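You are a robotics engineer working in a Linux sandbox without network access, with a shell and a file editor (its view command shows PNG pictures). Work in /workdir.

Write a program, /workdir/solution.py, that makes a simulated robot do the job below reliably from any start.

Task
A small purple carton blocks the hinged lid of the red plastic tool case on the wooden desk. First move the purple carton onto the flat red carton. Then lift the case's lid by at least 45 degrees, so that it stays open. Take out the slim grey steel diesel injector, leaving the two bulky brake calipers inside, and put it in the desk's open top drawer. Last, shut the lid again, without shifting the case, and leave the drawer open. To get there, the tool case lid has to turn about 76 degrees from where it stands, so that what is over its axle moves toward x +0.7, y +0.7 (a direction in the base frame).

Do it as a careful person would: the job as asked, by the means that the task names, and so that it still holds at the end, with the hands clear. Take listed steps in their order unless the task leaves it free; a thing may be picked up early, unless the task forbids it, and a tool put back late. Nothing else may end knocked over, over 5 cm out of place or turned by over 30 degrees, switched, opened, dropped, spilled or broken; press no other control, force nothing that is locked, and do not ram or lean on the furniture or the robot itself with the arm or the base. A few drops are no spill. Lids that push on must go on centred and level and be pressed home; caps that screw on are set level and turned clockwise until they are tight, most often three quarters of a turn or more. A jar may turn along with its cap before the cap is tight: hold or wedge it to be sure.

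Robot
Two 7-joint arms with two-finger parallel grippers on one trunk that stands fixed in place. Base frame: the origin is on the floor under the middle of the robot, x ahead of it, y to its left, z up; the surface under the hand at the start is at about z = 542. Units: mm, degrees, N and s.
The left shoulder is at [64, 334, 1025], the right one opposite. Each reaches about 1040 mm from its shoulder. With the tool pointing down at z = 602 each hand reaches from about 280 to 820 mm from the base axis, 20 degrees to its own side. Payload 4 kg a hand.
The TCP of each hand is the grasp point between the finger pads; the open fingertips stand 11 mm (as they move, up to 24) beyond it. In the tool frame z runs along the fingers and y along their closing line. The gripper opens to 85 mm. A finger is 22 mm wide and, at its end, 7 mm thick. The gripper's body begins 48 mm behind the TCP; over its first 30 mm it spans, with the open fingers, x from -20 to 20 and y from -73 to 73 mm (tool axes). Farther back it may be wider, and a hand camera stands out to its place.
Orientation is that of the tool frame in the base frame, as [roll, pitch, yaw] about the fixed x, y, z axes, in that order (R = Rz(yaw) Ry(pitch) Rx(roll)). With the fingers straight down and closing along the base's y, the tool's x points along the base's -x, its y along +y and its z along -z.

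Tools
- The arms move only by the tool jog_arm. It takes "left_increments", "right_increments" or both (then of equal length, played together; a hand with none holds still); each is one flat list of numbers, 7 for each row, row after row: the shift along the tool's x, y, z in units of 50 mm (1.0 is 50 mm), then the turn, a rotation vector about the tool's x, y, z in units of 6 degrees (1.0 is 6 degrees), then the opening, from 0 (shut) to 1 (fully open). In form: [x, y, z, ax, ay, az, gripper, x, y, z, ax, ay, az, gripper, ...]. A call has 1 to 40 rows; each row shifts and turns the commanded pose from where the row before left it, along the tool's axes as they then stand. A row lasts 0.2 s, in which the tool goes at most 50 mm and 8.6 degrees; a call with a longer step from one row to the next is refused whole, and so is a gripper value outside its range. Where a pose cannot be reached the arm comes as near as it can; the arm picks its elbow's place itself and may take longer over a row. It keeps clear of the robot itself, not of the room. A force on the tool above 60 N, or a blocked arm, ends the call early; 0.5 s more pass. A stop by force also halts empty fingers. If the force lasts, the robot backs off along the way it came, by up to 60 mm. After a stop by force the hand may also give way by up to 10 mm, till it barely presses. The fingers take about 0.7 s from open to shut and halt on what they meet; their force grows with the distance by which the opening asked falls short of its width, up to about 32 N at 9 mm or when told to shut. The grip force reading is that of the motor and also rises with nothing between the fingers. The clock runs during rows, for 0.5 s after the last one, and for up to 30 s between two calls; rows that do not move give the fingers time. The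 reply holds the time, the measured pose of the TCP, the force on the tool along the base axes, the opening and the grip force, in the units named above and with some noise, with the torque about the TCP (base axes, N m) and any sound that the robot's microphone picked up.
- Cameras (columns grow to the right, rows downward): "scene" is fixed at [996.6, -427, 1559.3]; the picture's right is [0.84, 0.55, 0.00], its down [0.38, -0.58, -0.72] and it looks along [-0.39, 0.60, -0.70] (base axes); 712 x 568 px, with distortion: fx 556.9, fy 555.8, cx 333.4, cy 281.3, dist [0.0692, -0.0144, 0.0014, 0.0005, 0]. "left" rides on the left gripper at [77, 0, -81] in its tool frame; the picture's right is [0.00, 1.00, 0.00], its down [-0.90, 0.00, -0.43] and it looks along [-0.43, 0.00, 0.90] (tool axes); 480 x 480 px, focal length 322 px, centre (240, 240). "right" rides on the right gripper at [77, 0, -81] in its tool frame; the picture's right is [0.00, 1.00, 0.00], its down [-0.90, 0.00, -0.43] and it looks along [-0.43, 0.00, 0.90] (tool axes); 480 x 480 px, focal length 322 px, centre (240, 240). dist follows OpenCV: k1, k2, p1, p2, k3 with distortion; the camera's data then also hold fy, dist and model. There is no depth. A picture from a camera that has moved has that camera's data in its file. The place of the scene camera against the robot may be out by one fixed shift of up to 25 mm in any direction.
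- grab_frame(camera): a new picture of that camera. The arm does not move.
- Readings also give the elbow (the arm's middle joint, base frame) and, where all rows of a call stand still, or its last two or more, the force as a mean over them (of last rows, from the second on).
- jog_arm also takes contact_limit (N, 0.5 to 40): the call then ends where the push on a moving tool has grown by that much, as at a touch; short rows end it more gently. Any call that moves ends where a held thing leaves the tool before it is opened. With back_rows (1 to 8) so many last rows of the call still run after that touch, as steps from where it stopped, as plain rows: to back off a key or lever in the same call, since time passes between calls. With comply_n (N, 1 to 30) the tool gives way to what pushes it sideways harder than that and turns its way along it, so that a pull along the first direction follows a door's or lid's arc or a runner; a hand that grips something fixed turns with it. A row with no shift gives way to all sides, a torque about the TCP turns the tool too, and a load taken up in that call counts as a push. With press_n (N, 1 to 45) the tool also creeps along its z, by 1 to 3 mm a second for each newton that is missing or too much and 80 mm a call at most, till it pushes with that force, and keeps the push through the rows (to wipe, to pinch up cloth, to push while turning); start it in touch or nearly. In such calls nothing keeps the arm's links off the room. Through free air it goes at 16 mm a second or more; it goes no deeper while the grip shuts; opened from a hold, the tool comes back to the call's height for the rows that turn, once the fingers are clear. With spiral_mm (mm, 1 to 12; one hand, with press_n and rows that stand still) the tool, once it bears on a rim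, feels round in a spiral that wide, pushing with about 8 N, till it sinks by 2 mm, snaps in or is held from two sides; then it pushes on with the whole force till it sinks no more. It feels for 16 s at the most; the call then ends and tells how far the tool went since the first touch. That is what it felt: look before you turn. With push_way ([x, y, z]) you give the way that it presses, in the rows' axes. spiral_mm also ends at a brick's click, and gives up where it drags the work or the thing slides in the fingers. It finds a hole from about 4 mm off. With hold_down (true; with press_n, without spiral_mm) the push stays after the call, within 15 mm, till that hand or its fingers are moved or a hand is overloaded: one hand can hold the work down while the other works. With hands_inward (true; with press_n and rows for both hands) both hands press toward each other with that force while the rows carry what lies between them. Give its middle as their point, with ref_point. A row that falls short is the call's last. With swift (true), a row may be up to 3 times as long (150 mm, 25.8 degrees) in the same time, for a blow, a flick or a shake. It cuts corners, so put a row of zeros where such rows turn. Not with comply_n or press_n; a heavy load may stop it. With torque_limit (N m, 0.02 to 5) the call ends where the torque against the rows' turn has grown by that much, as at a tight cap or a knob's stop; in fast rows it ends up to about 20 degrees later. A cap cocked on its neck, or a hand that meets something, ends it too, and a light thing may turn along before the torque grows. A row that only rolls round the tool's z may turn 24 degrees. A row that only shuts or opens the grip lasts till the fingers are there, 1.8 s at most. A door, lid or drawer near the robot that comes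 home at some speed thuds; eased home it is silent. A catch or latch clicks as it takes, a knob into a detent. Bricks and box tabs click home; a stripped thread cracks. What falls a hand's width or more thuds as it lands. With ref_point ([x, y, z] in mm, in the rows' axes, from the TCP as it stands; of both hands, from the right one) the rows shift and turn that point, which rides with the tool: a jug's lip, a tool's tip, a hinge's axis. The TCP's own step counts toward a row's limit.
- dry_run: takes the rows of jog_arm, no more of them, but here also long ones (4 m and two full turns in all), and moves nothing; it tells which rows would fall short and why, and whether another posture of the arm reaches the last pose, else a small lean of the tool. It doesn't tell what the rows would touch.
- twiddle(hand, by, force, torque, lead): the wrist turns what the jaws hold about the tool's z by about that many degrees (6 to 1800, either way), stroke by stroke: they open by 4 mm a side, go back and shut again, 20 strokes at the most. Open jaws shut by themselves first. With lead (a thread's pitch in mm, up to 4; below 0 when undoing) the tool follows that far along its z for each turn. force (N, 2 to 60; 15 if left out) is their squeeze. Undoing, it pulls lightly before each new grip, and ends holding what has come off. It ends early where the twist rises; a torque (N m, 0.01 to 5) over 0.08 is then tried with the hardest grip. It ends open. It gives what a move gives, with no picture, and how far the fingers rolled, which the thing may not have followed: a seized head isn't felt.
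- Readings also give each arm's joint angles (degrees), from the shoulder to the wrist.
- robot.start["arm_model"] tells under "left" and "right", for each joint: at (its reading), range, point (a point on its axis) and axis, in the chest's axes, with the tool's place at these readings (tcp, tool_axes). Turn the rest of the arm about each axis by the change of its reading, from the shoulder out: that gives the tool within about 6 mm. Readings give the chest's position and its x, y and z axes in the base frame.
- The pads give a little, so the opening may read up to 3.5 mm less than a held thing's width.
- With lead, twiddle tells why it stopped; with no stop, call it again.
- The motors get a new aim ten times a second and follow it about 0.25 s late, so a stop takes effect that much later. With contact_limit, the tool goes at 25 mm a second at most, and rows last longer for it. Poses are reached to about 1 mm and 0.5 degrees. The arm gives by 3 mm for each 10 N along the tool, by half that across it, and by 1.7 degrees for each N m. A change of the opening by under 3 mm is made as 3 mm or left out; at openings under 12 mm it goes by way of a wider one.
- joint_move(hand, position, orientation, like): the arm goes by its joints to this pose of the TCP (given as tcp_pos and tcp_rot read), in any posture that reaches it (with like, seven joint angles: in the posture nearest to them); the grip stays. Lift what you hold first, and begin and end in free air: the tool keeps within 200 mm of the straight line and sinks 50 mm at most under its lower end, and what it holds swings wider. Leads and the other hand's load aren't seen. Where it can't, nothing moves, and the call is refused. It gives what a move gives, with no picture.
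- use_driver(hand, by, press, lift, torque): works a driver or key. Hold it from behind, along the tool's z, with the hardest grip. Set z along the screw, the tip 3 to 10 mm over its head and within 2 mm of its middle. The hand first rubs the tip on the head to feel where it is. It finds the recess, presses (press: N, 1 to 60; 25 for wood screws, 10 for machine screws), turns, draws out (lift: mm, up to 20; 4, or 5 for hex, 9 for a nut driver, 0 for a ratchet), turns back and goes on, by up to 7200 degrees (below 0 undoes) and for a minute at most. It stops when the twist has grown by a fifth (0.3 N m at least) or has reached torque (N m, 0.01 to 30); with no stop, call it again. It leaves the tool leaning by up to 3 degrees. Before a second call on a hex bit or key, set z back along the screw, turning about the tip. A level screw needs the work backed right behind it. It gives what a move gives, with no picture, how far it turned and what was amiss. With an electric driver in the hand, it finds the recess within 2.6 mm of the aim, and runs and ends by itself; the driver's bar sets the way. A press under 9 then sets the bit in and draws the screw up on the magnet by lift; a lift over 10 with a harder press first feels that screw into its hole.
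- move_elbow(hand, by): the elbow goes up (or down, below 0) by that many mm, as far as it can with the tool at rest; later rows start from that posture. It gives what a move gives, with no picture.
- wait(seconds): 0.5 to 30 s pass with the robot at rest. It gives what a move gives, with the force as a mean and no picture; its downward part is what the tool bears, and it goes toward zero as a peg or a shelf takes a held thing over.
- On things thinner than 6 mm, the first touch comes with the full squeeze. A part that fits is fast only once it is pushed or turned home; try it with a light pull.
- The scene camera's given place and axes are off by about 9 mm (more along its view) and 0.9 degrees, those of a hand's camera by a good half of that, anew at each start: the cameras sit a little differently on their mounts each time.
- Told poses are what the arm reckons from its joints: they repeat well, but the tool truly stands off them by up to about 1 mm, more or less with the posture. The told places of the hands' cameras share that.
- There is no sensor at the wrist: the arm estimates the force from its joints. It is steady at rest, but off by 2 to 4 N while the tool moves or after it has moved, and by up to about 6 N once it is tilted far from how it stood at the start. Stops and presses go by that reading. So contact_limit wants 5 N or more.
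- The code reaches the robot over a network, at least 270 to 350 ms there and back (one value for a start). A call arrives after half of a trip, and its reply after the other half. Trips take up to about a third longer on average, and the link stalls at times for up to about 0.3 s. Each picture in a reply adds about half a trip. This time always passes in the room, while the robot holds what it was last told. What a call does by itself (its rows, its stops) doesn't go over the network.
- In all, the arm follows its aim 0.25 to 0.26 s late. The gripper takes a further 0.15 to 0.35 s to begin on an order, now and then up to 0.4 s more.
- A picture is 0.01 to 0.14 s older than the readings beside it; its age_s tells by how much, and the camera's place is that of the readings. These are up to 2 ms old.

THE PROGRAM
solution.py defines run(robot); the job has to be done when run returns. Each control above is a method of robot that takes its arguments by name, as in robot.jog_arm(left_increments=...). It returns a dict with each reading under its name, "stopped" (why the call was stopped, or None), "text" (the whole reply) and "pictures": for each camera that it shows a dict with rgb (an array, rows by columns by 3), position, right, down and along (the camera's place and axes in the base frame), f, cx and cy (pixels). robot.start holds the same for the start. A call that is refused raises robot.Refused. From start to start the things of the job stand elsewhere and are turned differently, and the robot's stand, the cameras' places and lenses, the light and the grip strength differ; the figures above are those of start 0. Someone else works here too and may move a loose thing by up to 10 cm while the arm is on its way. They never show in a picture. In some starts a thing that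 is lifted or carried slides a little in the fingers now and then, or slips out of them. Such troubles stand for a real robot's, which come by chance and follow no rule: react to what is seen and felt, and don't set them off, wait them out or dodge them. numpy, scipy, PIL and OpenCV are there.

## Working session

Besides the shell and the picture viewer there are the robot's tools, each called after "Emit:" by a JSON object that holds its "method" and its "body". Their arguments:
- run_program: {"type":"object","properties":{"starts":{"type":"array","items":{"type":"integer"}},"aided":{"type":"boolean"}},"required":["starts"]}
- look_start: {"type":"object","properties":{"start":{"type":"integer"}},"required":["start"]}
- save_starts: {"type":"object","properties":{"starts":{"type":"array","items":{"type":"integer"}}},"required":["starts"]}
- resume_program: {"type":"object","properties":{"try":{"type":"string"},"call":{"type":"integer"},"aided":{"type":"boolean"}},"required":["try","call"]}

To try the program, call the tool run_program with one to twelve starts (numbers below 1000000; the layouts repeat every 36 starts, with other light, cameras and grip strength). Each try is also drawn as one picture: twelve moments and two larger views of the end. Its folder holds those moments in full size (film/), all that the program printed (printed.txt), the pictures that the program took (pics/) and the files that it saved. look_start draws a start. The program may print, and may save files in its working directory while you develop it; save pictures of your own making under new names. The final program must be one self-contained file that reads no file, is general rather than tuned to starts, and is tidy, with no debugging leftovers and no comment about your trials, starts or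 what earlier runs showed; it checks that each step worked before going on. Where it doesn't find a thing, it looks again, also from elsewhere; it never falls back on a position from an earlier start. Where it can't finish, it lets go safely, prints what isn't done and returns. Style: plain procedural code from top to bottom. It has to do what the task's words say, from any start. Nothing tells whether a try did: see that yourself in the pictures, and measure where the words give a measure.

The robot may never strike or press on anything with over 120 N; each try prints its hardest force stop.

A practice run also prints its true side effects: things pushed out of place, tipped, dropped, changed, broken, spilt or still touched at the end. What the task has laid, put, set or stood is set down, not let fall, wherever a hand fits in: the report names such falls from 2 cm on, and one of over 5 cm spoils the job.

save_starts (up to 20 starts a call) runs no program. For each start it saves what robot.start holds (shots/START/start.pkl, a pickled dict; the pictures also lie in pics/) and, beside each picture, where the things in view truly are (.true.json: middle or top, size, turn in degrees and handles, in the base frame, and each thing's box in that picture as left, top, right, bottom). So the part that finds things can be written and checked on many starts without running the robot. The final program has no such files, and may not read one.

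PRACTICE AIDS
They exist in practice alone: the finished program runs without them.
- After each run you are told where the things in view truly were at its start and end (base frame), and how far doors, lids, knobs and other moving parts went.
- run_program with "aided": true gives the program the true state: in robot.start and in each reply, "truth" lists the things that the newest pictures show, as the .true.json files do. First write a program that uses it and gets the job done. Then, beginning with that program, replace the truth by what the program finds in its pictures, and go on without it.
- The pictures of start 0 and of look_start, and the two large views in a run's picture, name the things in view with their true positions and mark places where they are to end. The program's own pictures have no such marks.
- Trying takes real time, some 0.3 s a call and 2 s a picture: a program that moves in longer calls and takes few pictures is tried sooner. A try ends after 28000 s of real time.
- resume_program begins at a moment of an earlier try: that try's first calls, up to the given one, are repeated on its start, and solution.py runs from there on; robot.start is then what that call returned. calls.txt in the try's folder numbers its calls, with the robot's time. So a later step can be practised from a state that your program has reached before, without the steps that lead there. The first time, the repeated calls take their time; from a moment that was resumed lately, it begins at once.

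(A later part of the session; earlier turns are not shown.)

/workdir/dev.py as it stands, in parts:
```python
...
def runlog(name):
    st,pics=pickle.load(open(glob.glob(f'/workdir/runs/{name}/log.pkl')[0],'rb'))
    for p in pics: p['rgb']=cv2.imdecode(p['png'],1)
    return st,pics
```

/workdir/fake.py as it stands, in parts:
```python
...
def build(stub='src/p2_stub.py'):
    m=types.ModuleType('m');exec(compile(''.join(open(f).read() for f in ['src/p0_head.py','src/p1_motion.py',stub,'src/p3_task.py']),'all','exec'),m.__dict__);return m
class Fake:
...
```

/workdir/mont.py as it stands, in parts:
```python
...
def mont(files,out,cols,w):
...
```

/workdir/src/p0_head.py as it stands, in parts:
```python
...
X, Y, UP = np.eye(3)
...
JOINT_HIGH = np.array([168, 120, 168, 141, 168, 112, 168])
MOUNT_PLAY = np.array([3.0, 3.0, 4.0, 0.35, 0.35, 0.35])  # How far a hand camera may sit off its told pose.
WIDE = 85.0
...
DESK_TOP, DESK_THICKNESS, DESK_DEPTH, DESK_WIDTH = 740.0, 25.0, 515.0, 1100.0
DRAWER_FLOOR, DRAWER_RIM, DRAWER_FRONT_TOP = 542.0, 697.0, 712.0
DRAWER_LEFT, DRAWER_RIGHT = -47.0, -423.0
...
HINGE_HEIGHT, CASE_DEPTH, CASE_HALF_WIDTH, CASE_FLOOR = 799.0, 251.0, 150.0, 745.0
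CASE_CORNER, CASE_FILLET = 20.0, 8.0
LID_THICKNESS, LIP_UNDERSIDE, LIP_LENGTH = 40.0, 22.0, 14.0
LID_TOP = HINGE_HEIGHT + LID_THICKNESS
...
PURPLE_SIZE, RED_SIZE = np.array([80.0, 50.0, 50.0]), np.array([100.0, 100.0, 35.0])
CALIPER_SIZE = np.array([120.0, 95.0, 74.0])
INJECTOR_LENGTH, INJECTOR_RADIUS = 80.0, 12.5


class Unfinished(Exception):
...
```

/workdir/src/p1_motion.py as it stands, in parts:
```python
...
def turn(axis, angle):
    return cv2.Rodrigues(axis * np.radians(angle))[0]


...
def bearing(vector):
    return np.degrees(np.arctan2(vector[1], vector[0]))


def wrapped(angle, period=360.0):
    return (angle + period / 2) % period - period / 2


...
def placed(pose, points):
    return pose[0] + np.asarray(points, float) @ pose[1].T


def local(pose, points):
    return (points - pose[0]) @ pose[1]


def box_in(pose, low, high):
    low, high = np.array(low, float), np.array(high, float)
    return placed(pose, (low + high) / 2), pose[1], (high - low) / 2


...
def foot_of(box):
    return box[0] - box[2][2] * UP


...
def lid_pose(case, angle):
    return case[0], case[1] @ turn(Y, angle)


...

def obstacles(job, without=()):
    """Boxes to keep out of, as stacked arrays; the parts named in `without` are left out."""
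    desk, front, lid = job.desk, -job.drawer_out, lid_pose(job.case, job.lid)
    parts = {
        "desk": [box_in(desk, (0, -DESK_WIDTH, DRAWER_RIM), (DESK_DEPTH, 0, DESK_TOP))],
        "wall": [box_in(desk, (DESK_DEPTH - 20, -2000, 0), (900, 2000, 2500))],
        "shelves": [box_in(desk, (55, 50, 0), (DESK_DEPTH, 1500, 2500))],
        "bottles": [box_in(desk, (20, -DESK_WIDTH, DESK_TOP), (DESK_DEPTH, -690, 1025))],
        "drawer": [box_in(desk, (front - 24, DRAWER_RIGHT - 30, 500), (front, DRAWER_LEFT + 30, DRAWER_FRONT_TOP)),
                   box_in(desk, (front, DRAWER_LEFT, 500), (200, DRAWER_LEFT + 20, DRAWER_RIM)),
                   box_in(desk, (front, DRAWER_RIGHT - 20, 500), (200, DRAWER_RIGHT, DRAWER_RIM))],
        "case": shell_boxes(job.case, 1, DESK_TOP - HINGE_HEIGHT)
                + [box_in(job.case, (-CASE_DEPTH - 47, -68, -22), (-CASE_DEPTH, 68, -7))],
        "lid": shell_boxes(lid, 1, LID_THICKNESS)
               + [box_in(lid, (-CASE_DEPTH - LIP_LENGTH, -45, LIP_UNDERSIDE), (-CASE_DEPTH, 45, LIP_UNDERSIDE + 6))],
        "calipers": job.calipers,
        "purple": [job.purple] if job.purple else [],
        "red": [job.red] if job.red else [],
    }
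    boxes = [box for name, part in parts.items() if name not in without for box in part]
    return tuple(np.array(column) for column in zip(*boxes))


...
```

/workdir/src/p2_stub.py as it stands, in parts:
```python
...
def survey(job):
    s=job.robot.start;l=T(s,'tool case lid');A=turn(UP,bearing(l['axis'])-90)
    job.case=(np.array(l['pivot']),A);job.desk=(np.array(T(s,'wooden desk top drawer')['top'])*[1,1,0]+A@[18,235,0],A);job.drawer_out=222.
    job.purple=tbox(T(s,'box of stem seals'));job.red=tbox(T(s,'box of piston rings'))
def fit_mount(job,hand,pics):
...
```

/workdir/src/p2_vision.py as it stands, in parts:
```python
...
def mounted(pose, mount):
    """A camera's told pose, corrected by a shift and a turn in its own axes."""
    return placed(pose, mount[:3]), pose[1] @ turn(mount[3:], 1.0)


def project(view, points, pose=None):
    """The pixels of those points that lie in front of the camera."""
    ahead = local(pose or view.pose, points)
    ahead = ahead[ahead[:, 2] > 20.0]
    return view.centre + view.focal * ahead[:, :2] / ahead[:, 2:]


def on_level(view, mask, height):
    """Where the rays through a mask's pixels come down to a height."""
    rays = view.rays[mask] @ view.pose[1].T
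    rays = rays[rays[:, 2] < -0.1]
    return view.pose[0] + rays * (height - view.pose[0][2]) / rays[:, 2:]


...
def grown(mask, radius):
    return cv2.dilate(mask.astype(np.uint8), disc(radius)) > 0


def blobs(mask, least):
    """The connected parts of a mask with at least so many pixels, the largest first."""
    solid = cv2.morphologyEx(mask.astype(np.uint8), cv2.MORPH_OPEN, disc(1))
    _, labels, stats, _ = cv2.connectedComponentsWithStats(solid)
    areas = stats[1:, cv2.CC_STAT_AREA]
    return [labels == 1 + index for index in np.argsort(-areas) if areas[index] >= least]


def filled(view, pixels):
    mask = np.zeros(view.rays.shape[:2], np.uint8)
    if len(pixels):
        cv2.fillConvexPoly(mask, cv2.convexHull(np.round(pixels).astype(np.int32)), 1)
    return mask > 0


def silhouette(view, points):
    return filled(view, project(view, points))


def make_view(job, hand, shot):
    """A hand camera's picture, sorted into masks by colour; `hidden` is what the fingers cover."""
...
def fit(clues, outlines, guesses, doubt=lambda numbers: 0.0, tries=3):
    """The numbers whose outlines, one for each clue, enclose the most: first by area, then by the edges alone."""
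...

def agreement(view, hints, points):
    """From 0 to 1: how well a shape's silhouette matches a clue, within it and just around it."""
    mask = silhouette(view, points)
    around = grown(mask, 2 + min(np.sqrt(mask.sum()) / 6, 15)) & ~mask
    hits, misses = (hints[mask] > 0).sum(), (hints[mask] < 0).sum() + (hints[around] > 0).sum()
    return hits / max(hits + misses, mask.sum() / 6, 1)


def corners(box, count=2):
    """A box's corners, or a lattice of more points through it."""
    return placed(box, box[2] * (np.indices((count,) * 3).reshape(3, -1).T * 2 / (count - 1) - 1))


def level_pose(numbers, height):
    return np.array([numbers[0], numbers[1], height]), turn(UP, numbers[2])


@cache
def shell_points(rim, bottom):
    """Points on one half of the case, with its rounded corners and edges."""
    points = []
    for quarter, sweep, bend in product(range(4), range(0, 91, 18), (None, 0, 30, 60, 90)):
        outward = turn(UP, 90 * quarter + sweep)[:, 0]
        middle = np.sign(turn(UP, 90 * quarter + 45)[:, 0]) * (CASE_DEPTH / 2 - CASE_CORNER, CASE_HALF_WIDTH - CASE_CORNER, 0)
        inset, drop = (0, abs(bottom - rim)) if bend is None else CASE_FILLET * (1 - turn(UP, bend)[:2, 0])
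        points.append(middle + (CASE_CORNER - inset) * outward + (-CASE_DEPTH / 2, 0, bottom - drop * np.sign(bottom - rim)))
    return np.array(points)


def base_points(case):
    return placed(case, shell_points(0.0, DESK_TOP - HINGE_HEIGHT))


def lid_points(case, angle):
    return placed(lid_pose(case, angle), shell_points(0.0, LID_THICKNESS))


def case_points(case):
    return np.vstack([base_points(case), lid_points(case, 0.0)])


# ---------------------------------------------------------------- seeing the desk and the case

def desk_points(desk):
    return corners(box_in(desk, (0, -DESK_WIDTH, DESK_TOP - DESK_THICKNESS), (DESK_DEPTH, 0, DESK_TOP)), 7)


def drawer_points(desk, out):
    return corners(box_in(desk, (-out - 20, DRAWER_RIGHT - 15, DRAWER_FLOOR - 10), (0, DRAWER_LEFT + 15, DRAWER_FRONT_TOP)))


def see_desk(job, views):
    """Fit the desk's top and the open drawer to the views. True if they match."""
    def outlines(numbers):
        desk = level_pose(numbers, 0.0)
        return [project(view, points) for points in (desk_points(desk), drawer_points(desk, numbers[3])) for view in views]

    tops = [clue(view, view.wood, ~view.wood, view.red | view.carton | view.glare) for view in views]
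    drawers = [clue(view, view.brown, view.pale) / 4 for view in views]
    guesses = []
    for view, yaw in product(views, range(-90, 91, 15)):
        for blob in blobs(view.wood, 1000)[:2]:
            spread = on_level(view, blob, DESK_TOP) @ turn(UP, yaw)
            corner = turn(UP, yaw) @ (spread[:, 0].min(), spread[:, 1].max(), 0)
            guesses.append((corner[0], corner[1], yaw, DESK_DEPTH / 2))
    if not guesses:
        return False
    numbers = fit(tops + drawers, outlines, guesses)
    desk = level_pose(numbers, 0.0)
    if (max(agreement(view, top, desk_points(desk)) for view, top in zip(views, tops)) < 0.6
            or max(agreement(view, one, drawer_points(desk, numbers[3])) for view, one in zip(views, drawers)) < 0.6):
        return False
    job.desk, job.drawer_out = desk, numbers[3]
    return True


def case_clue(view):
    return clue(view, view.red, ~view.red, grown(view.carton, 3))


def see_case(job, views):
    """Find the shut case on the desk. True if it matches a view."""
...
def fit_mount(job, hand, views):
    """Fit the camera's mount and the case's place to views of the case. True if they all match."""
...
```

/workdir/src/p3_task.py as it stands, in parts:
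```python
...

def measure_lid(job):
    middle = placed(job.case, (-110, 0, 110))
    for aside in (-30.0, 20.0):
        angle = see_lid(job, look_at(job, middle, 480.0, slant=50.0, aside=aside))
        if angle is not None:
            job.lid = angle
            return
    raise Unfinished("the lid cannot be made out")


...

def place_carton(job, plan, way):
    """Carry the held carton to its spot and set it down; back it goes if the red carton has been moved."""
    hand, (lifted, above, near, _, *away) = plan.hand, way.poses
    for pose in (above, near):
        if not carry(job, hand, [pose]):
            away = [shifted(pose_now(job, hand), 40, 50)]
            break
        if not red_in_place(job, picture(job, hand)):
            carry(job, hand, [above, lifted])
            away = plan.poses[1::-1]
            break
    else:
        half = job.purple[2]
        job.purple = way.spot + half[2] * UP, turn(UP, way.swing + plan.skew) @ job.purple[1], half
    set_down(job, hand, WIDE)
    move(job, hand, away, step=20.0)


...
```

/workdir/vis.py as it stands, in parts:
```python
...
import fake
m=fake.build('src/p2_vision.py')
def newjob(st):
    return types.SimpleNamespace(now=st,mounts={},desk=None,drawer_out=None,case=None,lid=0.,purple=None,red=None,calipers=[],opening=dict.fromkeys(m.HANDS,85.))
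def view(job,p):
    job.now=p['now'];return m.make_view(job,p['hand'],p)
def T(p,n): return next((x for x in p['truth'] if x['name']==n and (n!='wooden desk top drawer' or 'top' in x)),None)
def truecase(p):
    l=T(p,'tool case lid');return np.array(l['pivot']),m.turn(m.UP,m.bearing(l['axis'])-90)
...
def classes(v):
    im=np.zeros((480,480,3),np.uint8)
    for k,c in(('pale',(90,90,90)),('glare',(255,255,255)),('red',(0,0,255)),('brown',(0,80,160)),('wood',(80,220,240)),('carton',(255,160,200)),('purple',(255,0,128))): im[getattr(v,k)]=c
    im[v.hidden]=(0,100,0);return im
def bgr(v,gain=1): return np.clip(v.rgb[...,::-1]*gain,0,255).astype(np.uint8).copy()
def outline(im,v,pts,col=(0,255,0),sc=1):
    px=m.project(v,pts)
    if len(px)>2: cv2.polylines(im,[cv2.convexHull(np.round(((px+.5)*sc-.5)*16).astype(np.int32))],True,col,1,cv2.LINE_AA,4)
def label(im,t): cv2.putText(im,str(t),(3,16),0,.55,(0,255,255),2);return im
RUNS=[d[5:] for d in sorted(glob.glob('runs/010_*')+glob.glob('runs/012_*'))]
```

View /tmp/m.png

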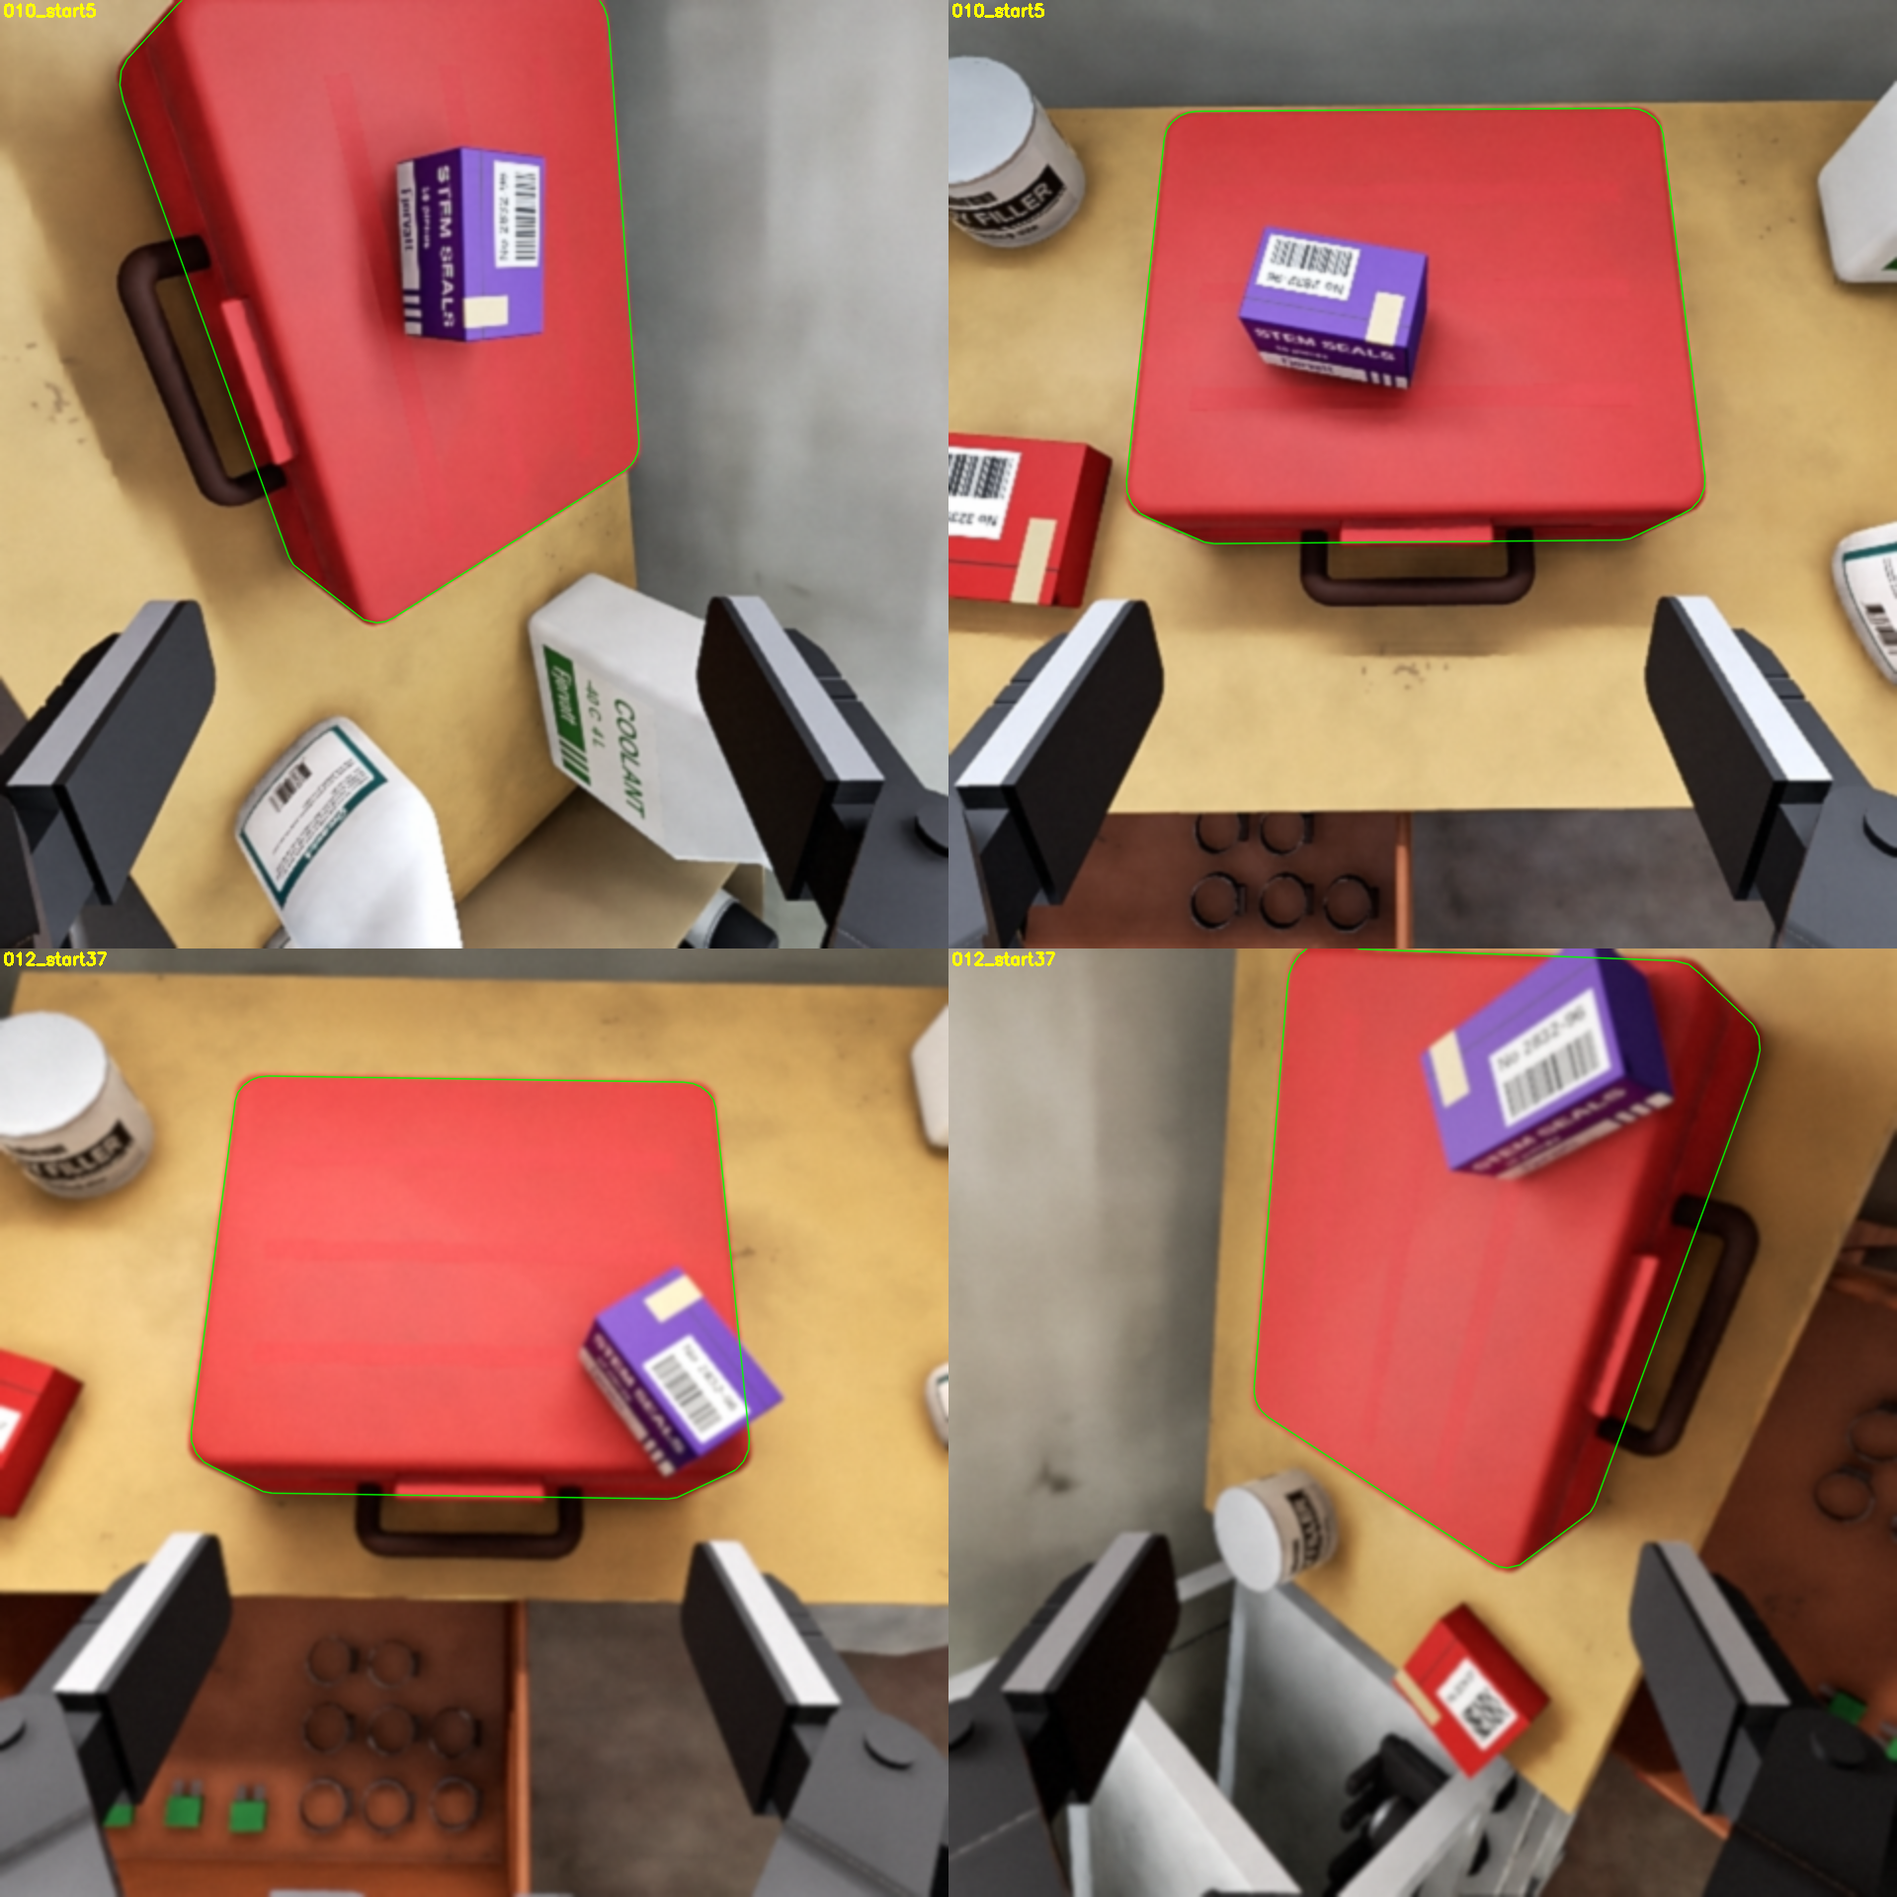

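```bash
cd /workdir && cat > /tmp/a.py <<'E'
from vis import *
import pickle
data=[]
for r in RUNS:
    st,pics=runlog(r);job=newjob(st)
    for h in m.HANDS:
        P=[p for p in pics if 'calibrate' in p['tag'] and p['hand']==h]
        if P and T(P[0],'tool case lid')['now']<1:
            vs=[view(job,p) for p in P]
            for v in vs: v.rays=np.zeros((480,480,1),np.uint8)
            data.append((r,h,vs,truecase(P[0])))
old=m.clue
def mk(gamma,hard=False):
  def clue(view,inside,outside,unknown=False):
    rgb=(view.rgb/255)**gamma*255
    sure=[a&~m.grown(b,3) for a,b in((inside,outside),(outside,inside))]
    a,b=[cv2.GaussianBlur(rgb*s[...,None],(0,0),2.5)/(cv2.GaussianBlur(s.astype(np.float32),(0,0),2.5)[...,None]+1e-6) for s in sure]
    share=((rgb-b)*(a-b)).sum(2)/(((a-b)**2).sum(2)+1)
    edge=m.grown(sure[0],6)&m.grown(sure[1],6)
    return np.where(edge,np.clip((2*share-1)*(2 if hard else 1),-1,1),inside.astype(np.float32)-outside)*~(view.hidden|unknown)
  return clue
def ev(tag):
    E=[]
    for r,h,vs,C in data:
        job=newjob(None);job.case=(C[0]+[4,4,0],C[1]);m.fit_mount(job,h,vs)
        E.append(np.r_[m.local(C,m.placed(job.case,(-125,0,0)))[:2]+[125,0],m.wrapped(m.bearing(job.case[1][:,0])-m.bearing(C[1][:,0])),job.mounts[h]])
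    print(tag,np.mean(E,0).round(2),np.std(E,0).round(2),flush=True);return np.array(E)
a=ev('old')
for g in(1,2.2):
    m.clue=mk(g);b=ev(g);print((b-a)[:,2].round(1))
m.clue=mk(1)
for c,f in[(16,4),(16,8),(20,4),(20,12)]:
    m.CASE_CORNER,m.CASE_FILLET=c,f;m.shell_points.cache_clear();ev((c,f))
E
export OMP_NUM_THREADS=1; time python3 /tmp/a.py
```

```text
old [ 0.74  0.13 -0.03 -0.48 -1.46 -0.09 -0.09  0.09 -0.08] [1.43 1.12 0.22 1.79 2.94 5.1  0.32 0.17 0.21]
1 [ 1.01  0.16 -0.15 -0.13 -1.29  1.27  0.01  0.03  0.01] [1.23 1.1  0.19 1.51 2.84 5.29 0.28 0.18 0.18]
[-0.  -0.  -0.1 -0.  -0.4  0.  -0.  -0.3  0.  -0.4 -0.1 -0.  -0.1 -0.  -0.1 -0.1 -0.6 -0.  -0.1  0.1 -0.5 -0.1 -0.1]
2.2 [ 1.19  0.25 -0.19 -0.07 -0.7   1.15  0.1   0.02  0.03] [1.18 1.11 0.24 1.62 2.71 5.36 0.28 0.2  0.16]
[-0.1 -0.1 -0.2  0.1 -0.7 -0.2 -0.1 -0.4  0.  -0.4  0.2 -0.  -0.1 -0.  -0.1 -0.  -0.7 -0.  -0.2  0.1 -0.6 -0.1 -0.2]
(16, 4) [ 0.14  0.38 -0.22 -0.    0.81 -2.75  0.11  0.01  0.05] [1.25 1.06 0.26 1.62 2.66 5.2  0.29 0.19 0.17]
(16, 8) [ 1.22  0.13 -0.13 -0.09 -1.14  0.58  0.02  0.03 -0.01] [1.22 1.12 0.2  1.56 2.72 5.23 0.28 0.19 0.18]
(20, 4) [-0.03  0.39 -0.22 -0.09  0.55 -2.22  0.1   0.02  0.04] [1.26 1.06 0.25 1.53 2.78 5.28 0.27 0.19 0.17]
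(20, 12) [ 2.11 -0.07 -0.09 -0.25 -3.2   4.59 -0.07  0.05 -0.03] [1.19 1.19 0.18 1.51 2.9  5.22 0.3  0.18 0.18]
real	1m9.592s
user	1m6.624s
sys	0m2.979s
```

```bash
cd /workdir && python3 - <<'E'
s=open('src/p0_head.py').read()
s=s.replace("20.0, 8.0\n","20.0, 7.0\n").replace("[3.0, 3.0, 4.0, 0.35, 0.35, 0.35]","[2.5, 2.5, 5.0, 0.3, 0.3, 0.3]")
s=s.replace("CALIPER_SIZE = np.array([120.0, 95.0, 74.0])\n","CALIPER_PARTS = ((-66, -47, 0), (66, 47, 24)), ((-45, -47, 0), (45, 47, 74))\n")
s=s.replace("INJECTOR_LENGTH, INJECTOR_RADIUS = 80.0, 12.5\n","INJECTOR_LENGTH, INJECTOR_RADIUS = 80.0, 12.5\nINJECTOR_PROFILE = (8, 13.0), (27, 11.0), (40, 6.0)  # Distance from its middle, radius.\n")
open('src/p0_head.py','w').write(s)
s=open('src/p2_vision.py').read()
s=s[:s.index("# ---------------------------------------------------------------- seeing the desk")]
s=s.replace('''def agreement(view, hints, points):
    """From 0 to 1: how well a shape's silhouette matches a clue, within it and just around it."""
    mask = silhouette(view, points)
''','''def agreement(view, hints, *shapes):
    """From 0 to 1: how well the shapes' silhouette matches a clue, within it and just around it."""
    mask = silhouette(view, *shapes)
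''').replace('''def silhouette(view, points):
    return filled(view, project(view, points))
''','''def silhouette(view, *shapes):
    """The mask of the pixels covered by convex shapes, each given as points."""
    return np.any([filled(view, project(view, points)) for points in shapes], 0)
''').replace('''def base_points(case):
    return placed(case, shell_points(0.0, DESK_TOP - HINGE_HEIGHT))


def lid_points(case, angle):
    return placed(lid_pose(case, angle), shell_points(0.0, LID_THICKNESS))


def case_points(case):
    return np.vstack([base_points(case), lid_points(case, 0.0)])
''','''def case_halves(case, angle):
    return placed(case, shell_points(DESK_TOP - HINGE_HEIGHT)), placed(lid_pose(case, angle), shell_points(LID_THICKNESS))
''').replace("def shell_points(rim, bottom):","def shell_points(bottom):").replace("abs(bottom - rim)","abs(bottom)").replace("np.sign(bottom - rim)","np.sign(bottom)")
s+='''# ---------------------------------------------------------------- seeing the desk and the case

def desk_points(desk):
    return corners(box_in(desk, (0, -DESK_WIDTH, DESK_TOP - DESK_THICKNESS), (DESK_DEPTH, 0, DESK_TOP)), 7)


def see_desk(views):
    """The desk's frame, or None."""
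    def outlines(numbers):
        return [project(view, desk_points(level_pose(numbers, 0.0))) for view in views]

    clues = [clue(view, view.wood, ~view.wood, view.red | view.carton | view.glare) for view in views]
    guesses = []
    for view in views:
        for blob, yaw in product(blobs(view.wood, 1000)[:2], range(-90, 91, 15)):
            spread = on_level(view, blob, DESK_TOP) @ turn(UP, yaw)
            corner = turn(UP, yaw) @ (spread[:, 0].min(), spread[:, 1].max(), 0)
            guesses.append((corner[0], corner[1], yaw))
    if not guesses:
        return None
    desk = level_pose(fit(clues, outlines, guesses), 0.0)
    return desk if max(agreement(view, one, desk_points(desk)) for view, one in zip(views, clues)) > 0.55 else None


def see_drawer(job, views):
    """How far the drawer stands out, or None."""
    def points(out):
        return corners(box_in(job.desk, (-out - 20, DRAWER_RIGHT - 8, DRAWER_FLOOR), (0, DRAWER_LEFT + 8, DRAWER_FRONT_TOP)))

    clues = [clue(view, view.brown, ~view.brown, view.red | view.wood) for view in views]
    out, = fit(clues, lambda out: [project(view, points(*out)) for view in views], np.arange(100.0, 400.0, 10.0)[:, None])
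    return out if max(agreement(view, one, points(out)) for view, one in zip(views, clues)) > 0.55 else None


def case_clue(view):
    return clue(view, view.red, ~view.red, grown(view.carton, 3))


def see_case(job, views):
    """The frame of the shut case, or None."""
    def halves(numbers):
        return np.vstack(case_halves(level_pose(numbers, HINGE_HEIGHT), 0.0))

    clues, yaw = [case_clue(view) for view in views], bearing(job.desk[1][:, 0])
    guesses = [(*placed(job.desk, (x, y, 0))[:2], yaw) for x, y in product(range(250, 520, 40), range(-950, -140, 40))]
    numbers = fit(clues, lambda numbers: [project(view, halves(numbers)) for view in views], guesses)
    match = max(agreement(view, one, halves(numbers)) for view, one in zip(views, clues))
    return level_pose(numbers, HINGE_HEIGHT) if match > 0.7 else None


def fit_mount(job, hand, views):
    """Fit the camera's mount and the case's place to views of the case. True if they all match."""
    def outlines(numbers):
        halves = case_halves(level_pose(numbers, HINGE_HEIGHT), job.lid)
        return [project(view, half, mounted(view.told, numbers[3:] * MOUNT_PLAY)) for half in halves for view in views]

    clues = [case_clue(view) for view in views]
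    guess = np.r_[job.case[0][:2], bearing(job.case[1][:, 0]), np.zeros(6)]
    numbers = fit(2 * clues, outlines, [guess], lambda numbers: 10 * numbers[3:] @ numbers[3:])
    case, mount = level_pose(numbers, HINGE_HEIGHT), numbers[3:] * MOUNT_PLAY
    for view, one in zip(views, clues):
        view.pose = mounted(view.told, mount)
        if agreement(view, one, *case_halves(case, job.lid)) < (0.65 if job.lid else 0.85):
            return False
    job.case, job.mounts[hand] = case, mount
    return True


def see_lid(job, view):
    """The lid's angle, or None."""
    hints = case_clue(view) * ~silhouette(view, case_halves(job.case, 0.0)[0])
    angle, = fit([hints], lambda angle: [project(view, case_halves(job.case, *angle)[1])], np.arange(0.0, 120.0, 3.0)[:, None])
    return angle if agreement(view, hints, case_halves(job.case, angle)[1]) > 0.7 else None


# ---------------------------------------------------------------- seeing loose things

def see_carton(view, hints, halves, floors):
    """The box that matches a clue best, out of these half sizes and the heights it may stand on, or None."""
    def match(half, height):
        def outlines(numbers):
            return [project(view, corners((*level_pose(numbers, height), half)))]

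        middles = [on_level(view, part, height).mean(0) for part in parts]
        guesses = [(x, y, yaw) for (x, y, _), yaw in product(middles, range(0, 180, 20))]
        box = *level_pose(fit([hints], outlines, guesses), height), half
        return agreement(view, hints, corners(box)), box

    parts = blobs(hints > 0, 150)[:6]
    found = [match(half, floor + half[2]) for half, floor in product(halves, floors) if parts]
    LAST[:] = [round(f[0], 2) for f in found]
    return max([(0.6, None)] + found, key=lambda entry: entry[0])[1]


def see_purple(job, view, near=None):
    """The purple carton, or None; given `near`, it is taken to stand the same way up and as high."""
    hints = clue(view, view.carton, ~view.carton, view.pale & grown(view.carton, 12) & ~view.carton)
    if near:
        return see_carton(view, hints, [near[2]], [foot_of(near)[2]])
    return see_carton(view, hints, [PURPLE_SIZE / 2, PURPLE_SIZE[::-1] / 2], [LID_TOP, DESK_TOP + RED_SIZE[2], DESK_TOP])


def red_clue(job, view):
    handle = corners(handle_box(job.case))
    covered = grown(silhouette(view, handle, *case_halves(job.case, job.lid)) | view.carton, 4)
    on_desk = silhouette(view, desk_points(job.desk), desk_points(job.desk) + RED_SIZE[2] * UP)
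    return clue(view, view.red & on_desk, ~view.red & ~view.pale, covered)


def see_red(job, view):
    """The flat red carton, or None."""
    return see_carton(view, red_clue(job, view), [RED_SIZE / 2], [DESK_TOP])


def red_in_place(job, view):
    """Whether what shows of the red carton past the held purple one fits the place where it was last seen."""
    hints, mask = red_clue(job, view), silhouette(view, corners(job.red))
    misses = (hints[~grown(~mask, 6)] < 0).sum() + (hints[~grown(mask, 6)] > 0).sum()
    LAST[:] = [round(misses / mask.sum(), 3), round((hints[mask] > 0).sum() / mask.sum(), 3)]
    return misses < 0.06 * mask.sum() + (hints[mask] > 0).sum() / 2


LAST = []
'''
open('src/p2_vision.py','w').write(s)
s=open('src/p1_motion.py').read()
s=s.replace('''
                + [box_in(job.case, (-CASE_DEPTH - 47, -68, -22), (-CASE_DEPTH, 68, -7))],''',''' + [handle_box(job.case)],''')
s=s.replace('''def obstacles(job''','''def handle_box(case):
    return box_in(case, (-CASE_DEPTH - 47, -68, -22), (-CASE_DEPTH, 68, -7))


def obstacles(job''')
open('src/p1_motion.py','w').write(s)
E
cat >> vis.py <<'E'
def setup(r):
    st,pics=runlog(r);job=newjob(st)
    vs=[m.make_view(job,h,st['pictures'][h]) for h in m.HANDS]
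    job.desk=m.see_desk(vs);job.drawer_out=m.see_drawer(job,vs);job.case=m.see_case(job,vs)
    for h in m.HANDS:
        P=[p for p in pics if 'calibrate' in p['tag'] and p['hand']==h]
        if P:
            job.lid=P[0]['job']['lid']
            if not m.fit_mount(job,h,[view(job,p) for p in P]): print('mount failed',r,h)
    job.lid=0.
    return job,pics
def boxerr(b,t,per):
    if b is None or t is None: return 'seen %s truth %s'%(b is not None,t is not None)
    return np.r_[b[0]-t['centre'],m.wrapped(m.bearing(b[1][:,0])-t['yaw'],per)].round(1)
E
cat > t_things.py <<'E'
from vis import *
import re
E={}
for r in sys.argv[1:] or RUNS:
    job,pics=setup(r);print('==',r,round(job.drawer_out),{h:v.round(1) for h,v in job.mounts.items()} if '37' in r else '')
    for p in pics:
        tag=re.sub(r':\d+','',p['tag']);v=view(job,p);t0=time.time();tp,tr=T(p,'box of stem seals'),T(p,'box of piston rings');out=[]
        if 'move_carton>locate' in tag:
            out.append(('purple',boxerr(m.see_purple(job,v),tp,180),list(m.LAST)));out.append(('red',boxerr(m.see_red(job,v),tr,90),list(m.LAST)))
        elif 'move_carton>pick' ==tag: out.append(('near',boxerr(m.see_purple(job,v,p['job']['purple']),tp,180),list(m.LAST)))
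        elif 'place_carton' in tag and p['job']['red']: job.red=p['job']['red'];ok=m.red_in_place(job,v);out.append(('inplace',np.array(m.LAST+[0 if ok else 9]),[1]))
        elif 'measure_lid' in tag: a=m.see_lid(job,v);out.append(('lid',np.array([10*(a-T(p,'tool case lid')['now'])/3]) if a is not None else 'none',[1]))
        for k,e,l in out:
            if not isinstance(e,str): E.setdefault(k,[]).append(e)
            if (isinstance(e,str) and 'True' in e) or (not isinstance(e,str) and (np.abs(e).max()>3 or max(l)<.8 or (len(l)>1 and sorted(l)[-1]-sorted(l)[-2]<.05))): print('  ',p['n'],p['hand'][0],k,e,np.array(l),'%.1fs'%(time.time()-t0), m.project(v,np.array([(tr if k=='red' else tp)['centre']])).round() if (tr if k=='red' else tp) else '')
for k,e in E.items(): print(k,len(e),np.median(e,0).round(2),np.percentile(np.abs(e),90,0).round(2),np.abs(e).max(0).round(2))
E
export OMP_NUM_THREADS=1; time python3 t_things.py
```

```text
== 010_start0 220 
   10 r purple [ 0.4 -0.1  0.  -0.2] [0.86 0.81 0.76 0.7  0.76 0.77] 0.6s [[240. 188.]]
   10 r red [-0.6  1.   0.5 -0.2] [0.73] 0.6s [[ 69. 229.]]
   12 r purple seen False truth True [] 0.1s [[580. 105.]]
   27 r inplace [0.087 0.041 9.   ] [1] 0.0s [[238. 293.]]
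== 010_start5 212 
   9 r purple [0.5 1.7 0.  0.1] [0.85 0.84 0.75 0.68 0.74 0.76] 0.6s [[235. 192.]]
   11 r purple seen False truth True [] 0.1s [[588.   5.]]
   42 l purple [0.5 4.  0.  0.5] [0.57 0.94 0.88 0.59 0.75 0.71] 0.8s [[234. 197.]]
   42 l red [4.2 4.7 0.5 0.1] [0.72] 0.8s [[238. 212.]]
   44 l purple [ 1.   3.1  0.  -0.5] [0.5  0.93 0.85 0.49 0.75 0.8 ] 0.6s [[233. 180.]]
   44 l red [ 4.9  5.2  0.5 -0.2] [0.75] 0.6s [[237. 199.]]
   120 l lid [3.1645536] [1] 0.0s [[136. 413.]]
== 012_start37 220 {'right': array([ 0.5, -0. , -3.7,  0.3,  0. , -0.1]), 'left': array([ 3.4, -4.7, -4.3,  0.5, -0.1, -0.1])}
   9 r red seen False truth True [] 0.5s [[-104.  224.]]
   11 r purple seen False truth True [] 0.1s [[937. 133.]]
   11 r red [ 3.3  1.9  0.5 -1.8] [0.78] 0.1s [[238. 195.]]
   31 r red [ 3.4  2.5  0.5 -1.7] [0.83] 0.7s [[239. 207.]]
   33 r red [ 4.4  3.1  0.5 -1.5] [0.84] 0.8s [[239. 194.]]
== 012_start40 216 
   10 r purple [ 32.5  -9.5 -64.   -0.3] [0.85 0.85 0.77 0.7  0.74 0.76] 0.6s [[243. 194.]]
   12 r purple seen False truth True [0. 0. 0. 0. 0. 0.] 0.2s [[525. -33.]]
   16 r near [ 0.5 -3.1  0.  -0.7] [0.96] 0.1s [[247. 258.]]
   18 r near [ 0.8 -3.4  0.  -0.7] [0.96] 0.1s [[253. 299.]]
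   30 r purple [ 2.2 -0.1  0.  -0.5] [0.54 0.92 0.9  0.58 0.73 0.79] 0.6s [[243. 190.]]
   30 r red [ 5.5 -1.1  0.5  0.1] [0.69] 0.6s [[243. 206.]]
   33 r purple [ 2.3 -1.   0.  -0.5] [0.49 0.92 0.88 0.49 0.68 0.78] 0.8s [[243. 173.]]
   33 r red [ 7.  -2.3  0.5  0.2] [0.68] 0.8s [[243. 194.]]
== 012_start46 206 
   10 r red [-1.4  6.2  0.5  0.4] [0.92] 0.6s [[ 36. 283.]]
   12 r purple seen False truth True [] 0.1s [[634.  54.]]
   46 r lid [3.32223387] [1] 0.0s [[148. 434.]]
   93 r lid [3.24181272] [1] 0.0s [[150. 435.]]
== 012_start47 216 
   12 r purple seen False truth True [] 0.1s [[638. 127.]]
== 012_start51 210 
   9 r red seen False truth True [] 0.5s [[-55. 273.]]
   11 r purple seen False truth True [] 0.1s [[805.  25.]]
   31 r red [ 3.5  2.6  0.5 -0.6] [0.81] 0.7s [[241. 202.]]
   33 r red [4.8 3.8 0.5 0. ] [0.82] 0.8s [[239. 188.]]
== 012_start56 220 
   9 r red seen False truth True [0.] 0.5s [[-54. 370.]]
   12 r purple seen False truth True [] 0.1s [[ 714. -100.]]
   12 r red [ 3.7 -1.1  0.5  0.4] [0.86] 0.1s [[240. 192.]]
   19 r red seen False truth True [0.] 0.5s [[-55. 370.]]
   22 r purple seen False truth True [] 0.1s [[630. -83.]]
   22 r red [ 3.6 -1.3  0.5  0.4] [0.87] 0.1s [[239. 191.]]
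   41 r red [ 3.2 -0.6  0.5  0.5] [0.83] 0.8s [[240. 205.]]
   45 r red [ 3.9 -1.3  0.5  0.7] [0.84] 0.8s [[239. 192.]]
== 012_start57 223 
   10 r purple [-0.   1.5  0.   0.7] [0.84 0.81 0.73 0.66 0.77 0.79] 0.5s [[241. 192.]]
   10 r red seen False truth True [] 0.5s [[-68. 314.]]
   12 r purple seen False truth True [] 0.1s [[790. -22.]]
   16 r near [ 1.2  3.7  0.  -0.1] [0.96] 0.1s [[231. 294.]]
   18 r near [0.7 3.6 0.  0.3] [0.95] 0.1s [[225. 323.]]
== 012_start58 222 
   11 r purple seen False truth True [] 0.1s [[529. -65.]]
== 012_start59 222 
   9 r purple [ 3.4  7.6  0.  -0.6] [0.98 0.75 0.69 0.78 0.78 0.79] 0.5s [[241. 190.]]
   9 r red seen False truth True [] 0.5s [[-129.  408.]]
   12 r purple seen False truth True [] 0.1s [[ 740. -101.]]
   27 l near [3.3 1.5 0.  0.5] [0.97] 0.1s [[252. 276.]]
   29 l near [3.7 2.2 0.  0.4] [0.99] 0.1s [[262. 309.]]
== 012_start60 222 
   9 r purple [0.5 1.1 0.  0.9] [0.83 0.82 0.78 0.69 0.73 0.75] 0.5s [[239. 190.]]
   9 r red seen False truth True [] 0.5s [[ 14. 425.]]
   12 r purple seen False truth True [] 0.1s [[ 569. -156.]]
   12 r red [0.9 1.3 0.5 0. ] [0.79] 0.1s [[239. 190.]]
   17 r near [1.6 0.3 0.  0.5] [0.75] 0.1s [[240. 296.]]
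   33 r purple [0.6 0.9 0.  0.6] [0.5  0.9  0.87 0.56 0.73 0.73] 0.7s [[240. 189.]]
   33 r red [ 1.4  1.4  0.5 -0.4] [0.64] 0.7s [[240. 203.]]
   35 r purple [0.4 0.8 0.  0.8] [0.46 0.9  0.87 0.47 0.73 0.72] 0.7s [[238. 172.]]
   35 r red [ 1.5  1.4  0.5 -0.3] [0.66] 0.7s [[238. 190.]]
== 012_start64 217 
   11 r purple [ 2.6  7.8  0.  10.6] [0.94 0.76 0.69 0.84 0.81 0.77] 0.5s [[239. 186.]]
   11 r red seen False truth True [] 0.5s [[-10. 474.]]
   13 r purple seen False truth True [] 0.1s [[ 529. -162.]]
   13 r red [ 2.6  5.9  0.5 -0.6] [0.75] 0.1s [[239. 187.]]
   26 l near [ 21.6 -14.7   0.   89.5] [0.87] 0.1s [[407. 340.]]
   29 l purple [3.1 0.2 0.  0.5] [0.89 0.8  0.72 0.68 0.79 0.79] 0.6s [[319. 259.]]
   31 l purple seen False truth True [] 0.1s [[613. -47.]]
   31 l red [4.5 4.8 0.5 0.1] [0.83] 0.1s [[237. 195.]]
   34 l near [ 3.4 -0.5  0.   0.6] [0.95] 0.1s [[235. 262.]]
   36 l near [ 3.9 -0.3  0.   0.6] [0.97] 0.1s [[233. 295.]]
   47 l red [ 4.9  3.7  0.5 -0.4] [0.67] 0.8s [[237. 208.]]
   49 l red [ 5.6  4.7  0.5 -0.6] [0.69] 0.7s [[236. 195.]]
== 012_start70 222 
   10 r purple [-3.  -1.7  0.   0. ] [0.85 0.84 0.76 0.69 0.75 0.77] 0.5s [[234. 194.]]
   10 r red seen False truth True [0.44] 0.5s [[-36. 286.]]
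   13 r purple seen False truth True [] 0.1s [[715.  29.]]
   13 r red [-2.  -3.2  0.5 -0.6] [0.85] 0.1s [[232. 194.]]
   31 l red [-6.2 -3.6  0.5  0.4] [0.73] 0.6s [[-13. 375.]]
   34 l purple seen False truth True [] 0.1s [[674.  13.]]
   53 l red [ 0.7 -0.9  0.5 -0.5] [0.74] 0.6s [[238. 197.]]
   55 l red [ 0.7 -0.8  0.5 -0.7] [0.74] 0.7s [[239. 183.]]
   123 l lid [-3.00398873] [1] 0.0s [[111. 413.]]
purple 45 [ 0.3  0.3  0.  -0.2] [2.48 2.98 0.   1.56] [32.5  9.5 64.  10.6]
red 53 [ 0.7  0.5  0.5 -0.1] [4.88 4.52 0.5  0.9 ] [7.  6.2 0.5 1.8]
inplace 30 [0.   0.08 0.  ] [0.07 0.16 0.  ] [0.09 0.36 9.  ]
lid 56 [-0.3] [2.87] [3.32]
near 27 [0.4 0.2 0.  0.2] [3.52 3.48 0.   0.9 ] [21.6 14.7  0.  89.5]
real	1m15.673s
user	1m15.312s
sys	0m0.612s
```

```bash
cd /workdir && cat > /tmp/a.py <<'E'
from vis import *
ims=[]
for r,ns in [('012_start64',(11,13)),('012_start59',(9,)),('012_start40',(18,33)),('012_start60',(17,33)),('010_start0',(27,)),('012_start37',(11,)),('012_start70',(123,))]:
    job,pics=setup(r)
    for p in pics:
        if p['n'] in ns:
            v=view(job,p);im=label(bgr(v),(r,p['n']));c=classes(v)
            for b in (m.see_purple(job,v),m.see_red(job,v)):
                if b: outline(im,v,m.corners(b));outline(c,v,m.corners(b))
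            ims+=[im,c]
mont(ims,'/tmp/m.png',4,400)
E
export OMP_NUM_THREADS=1; time python3 /tmp/a.py
```

```text
real	0m20.557s
user	0m20.414s
sys	0m0.212s
```

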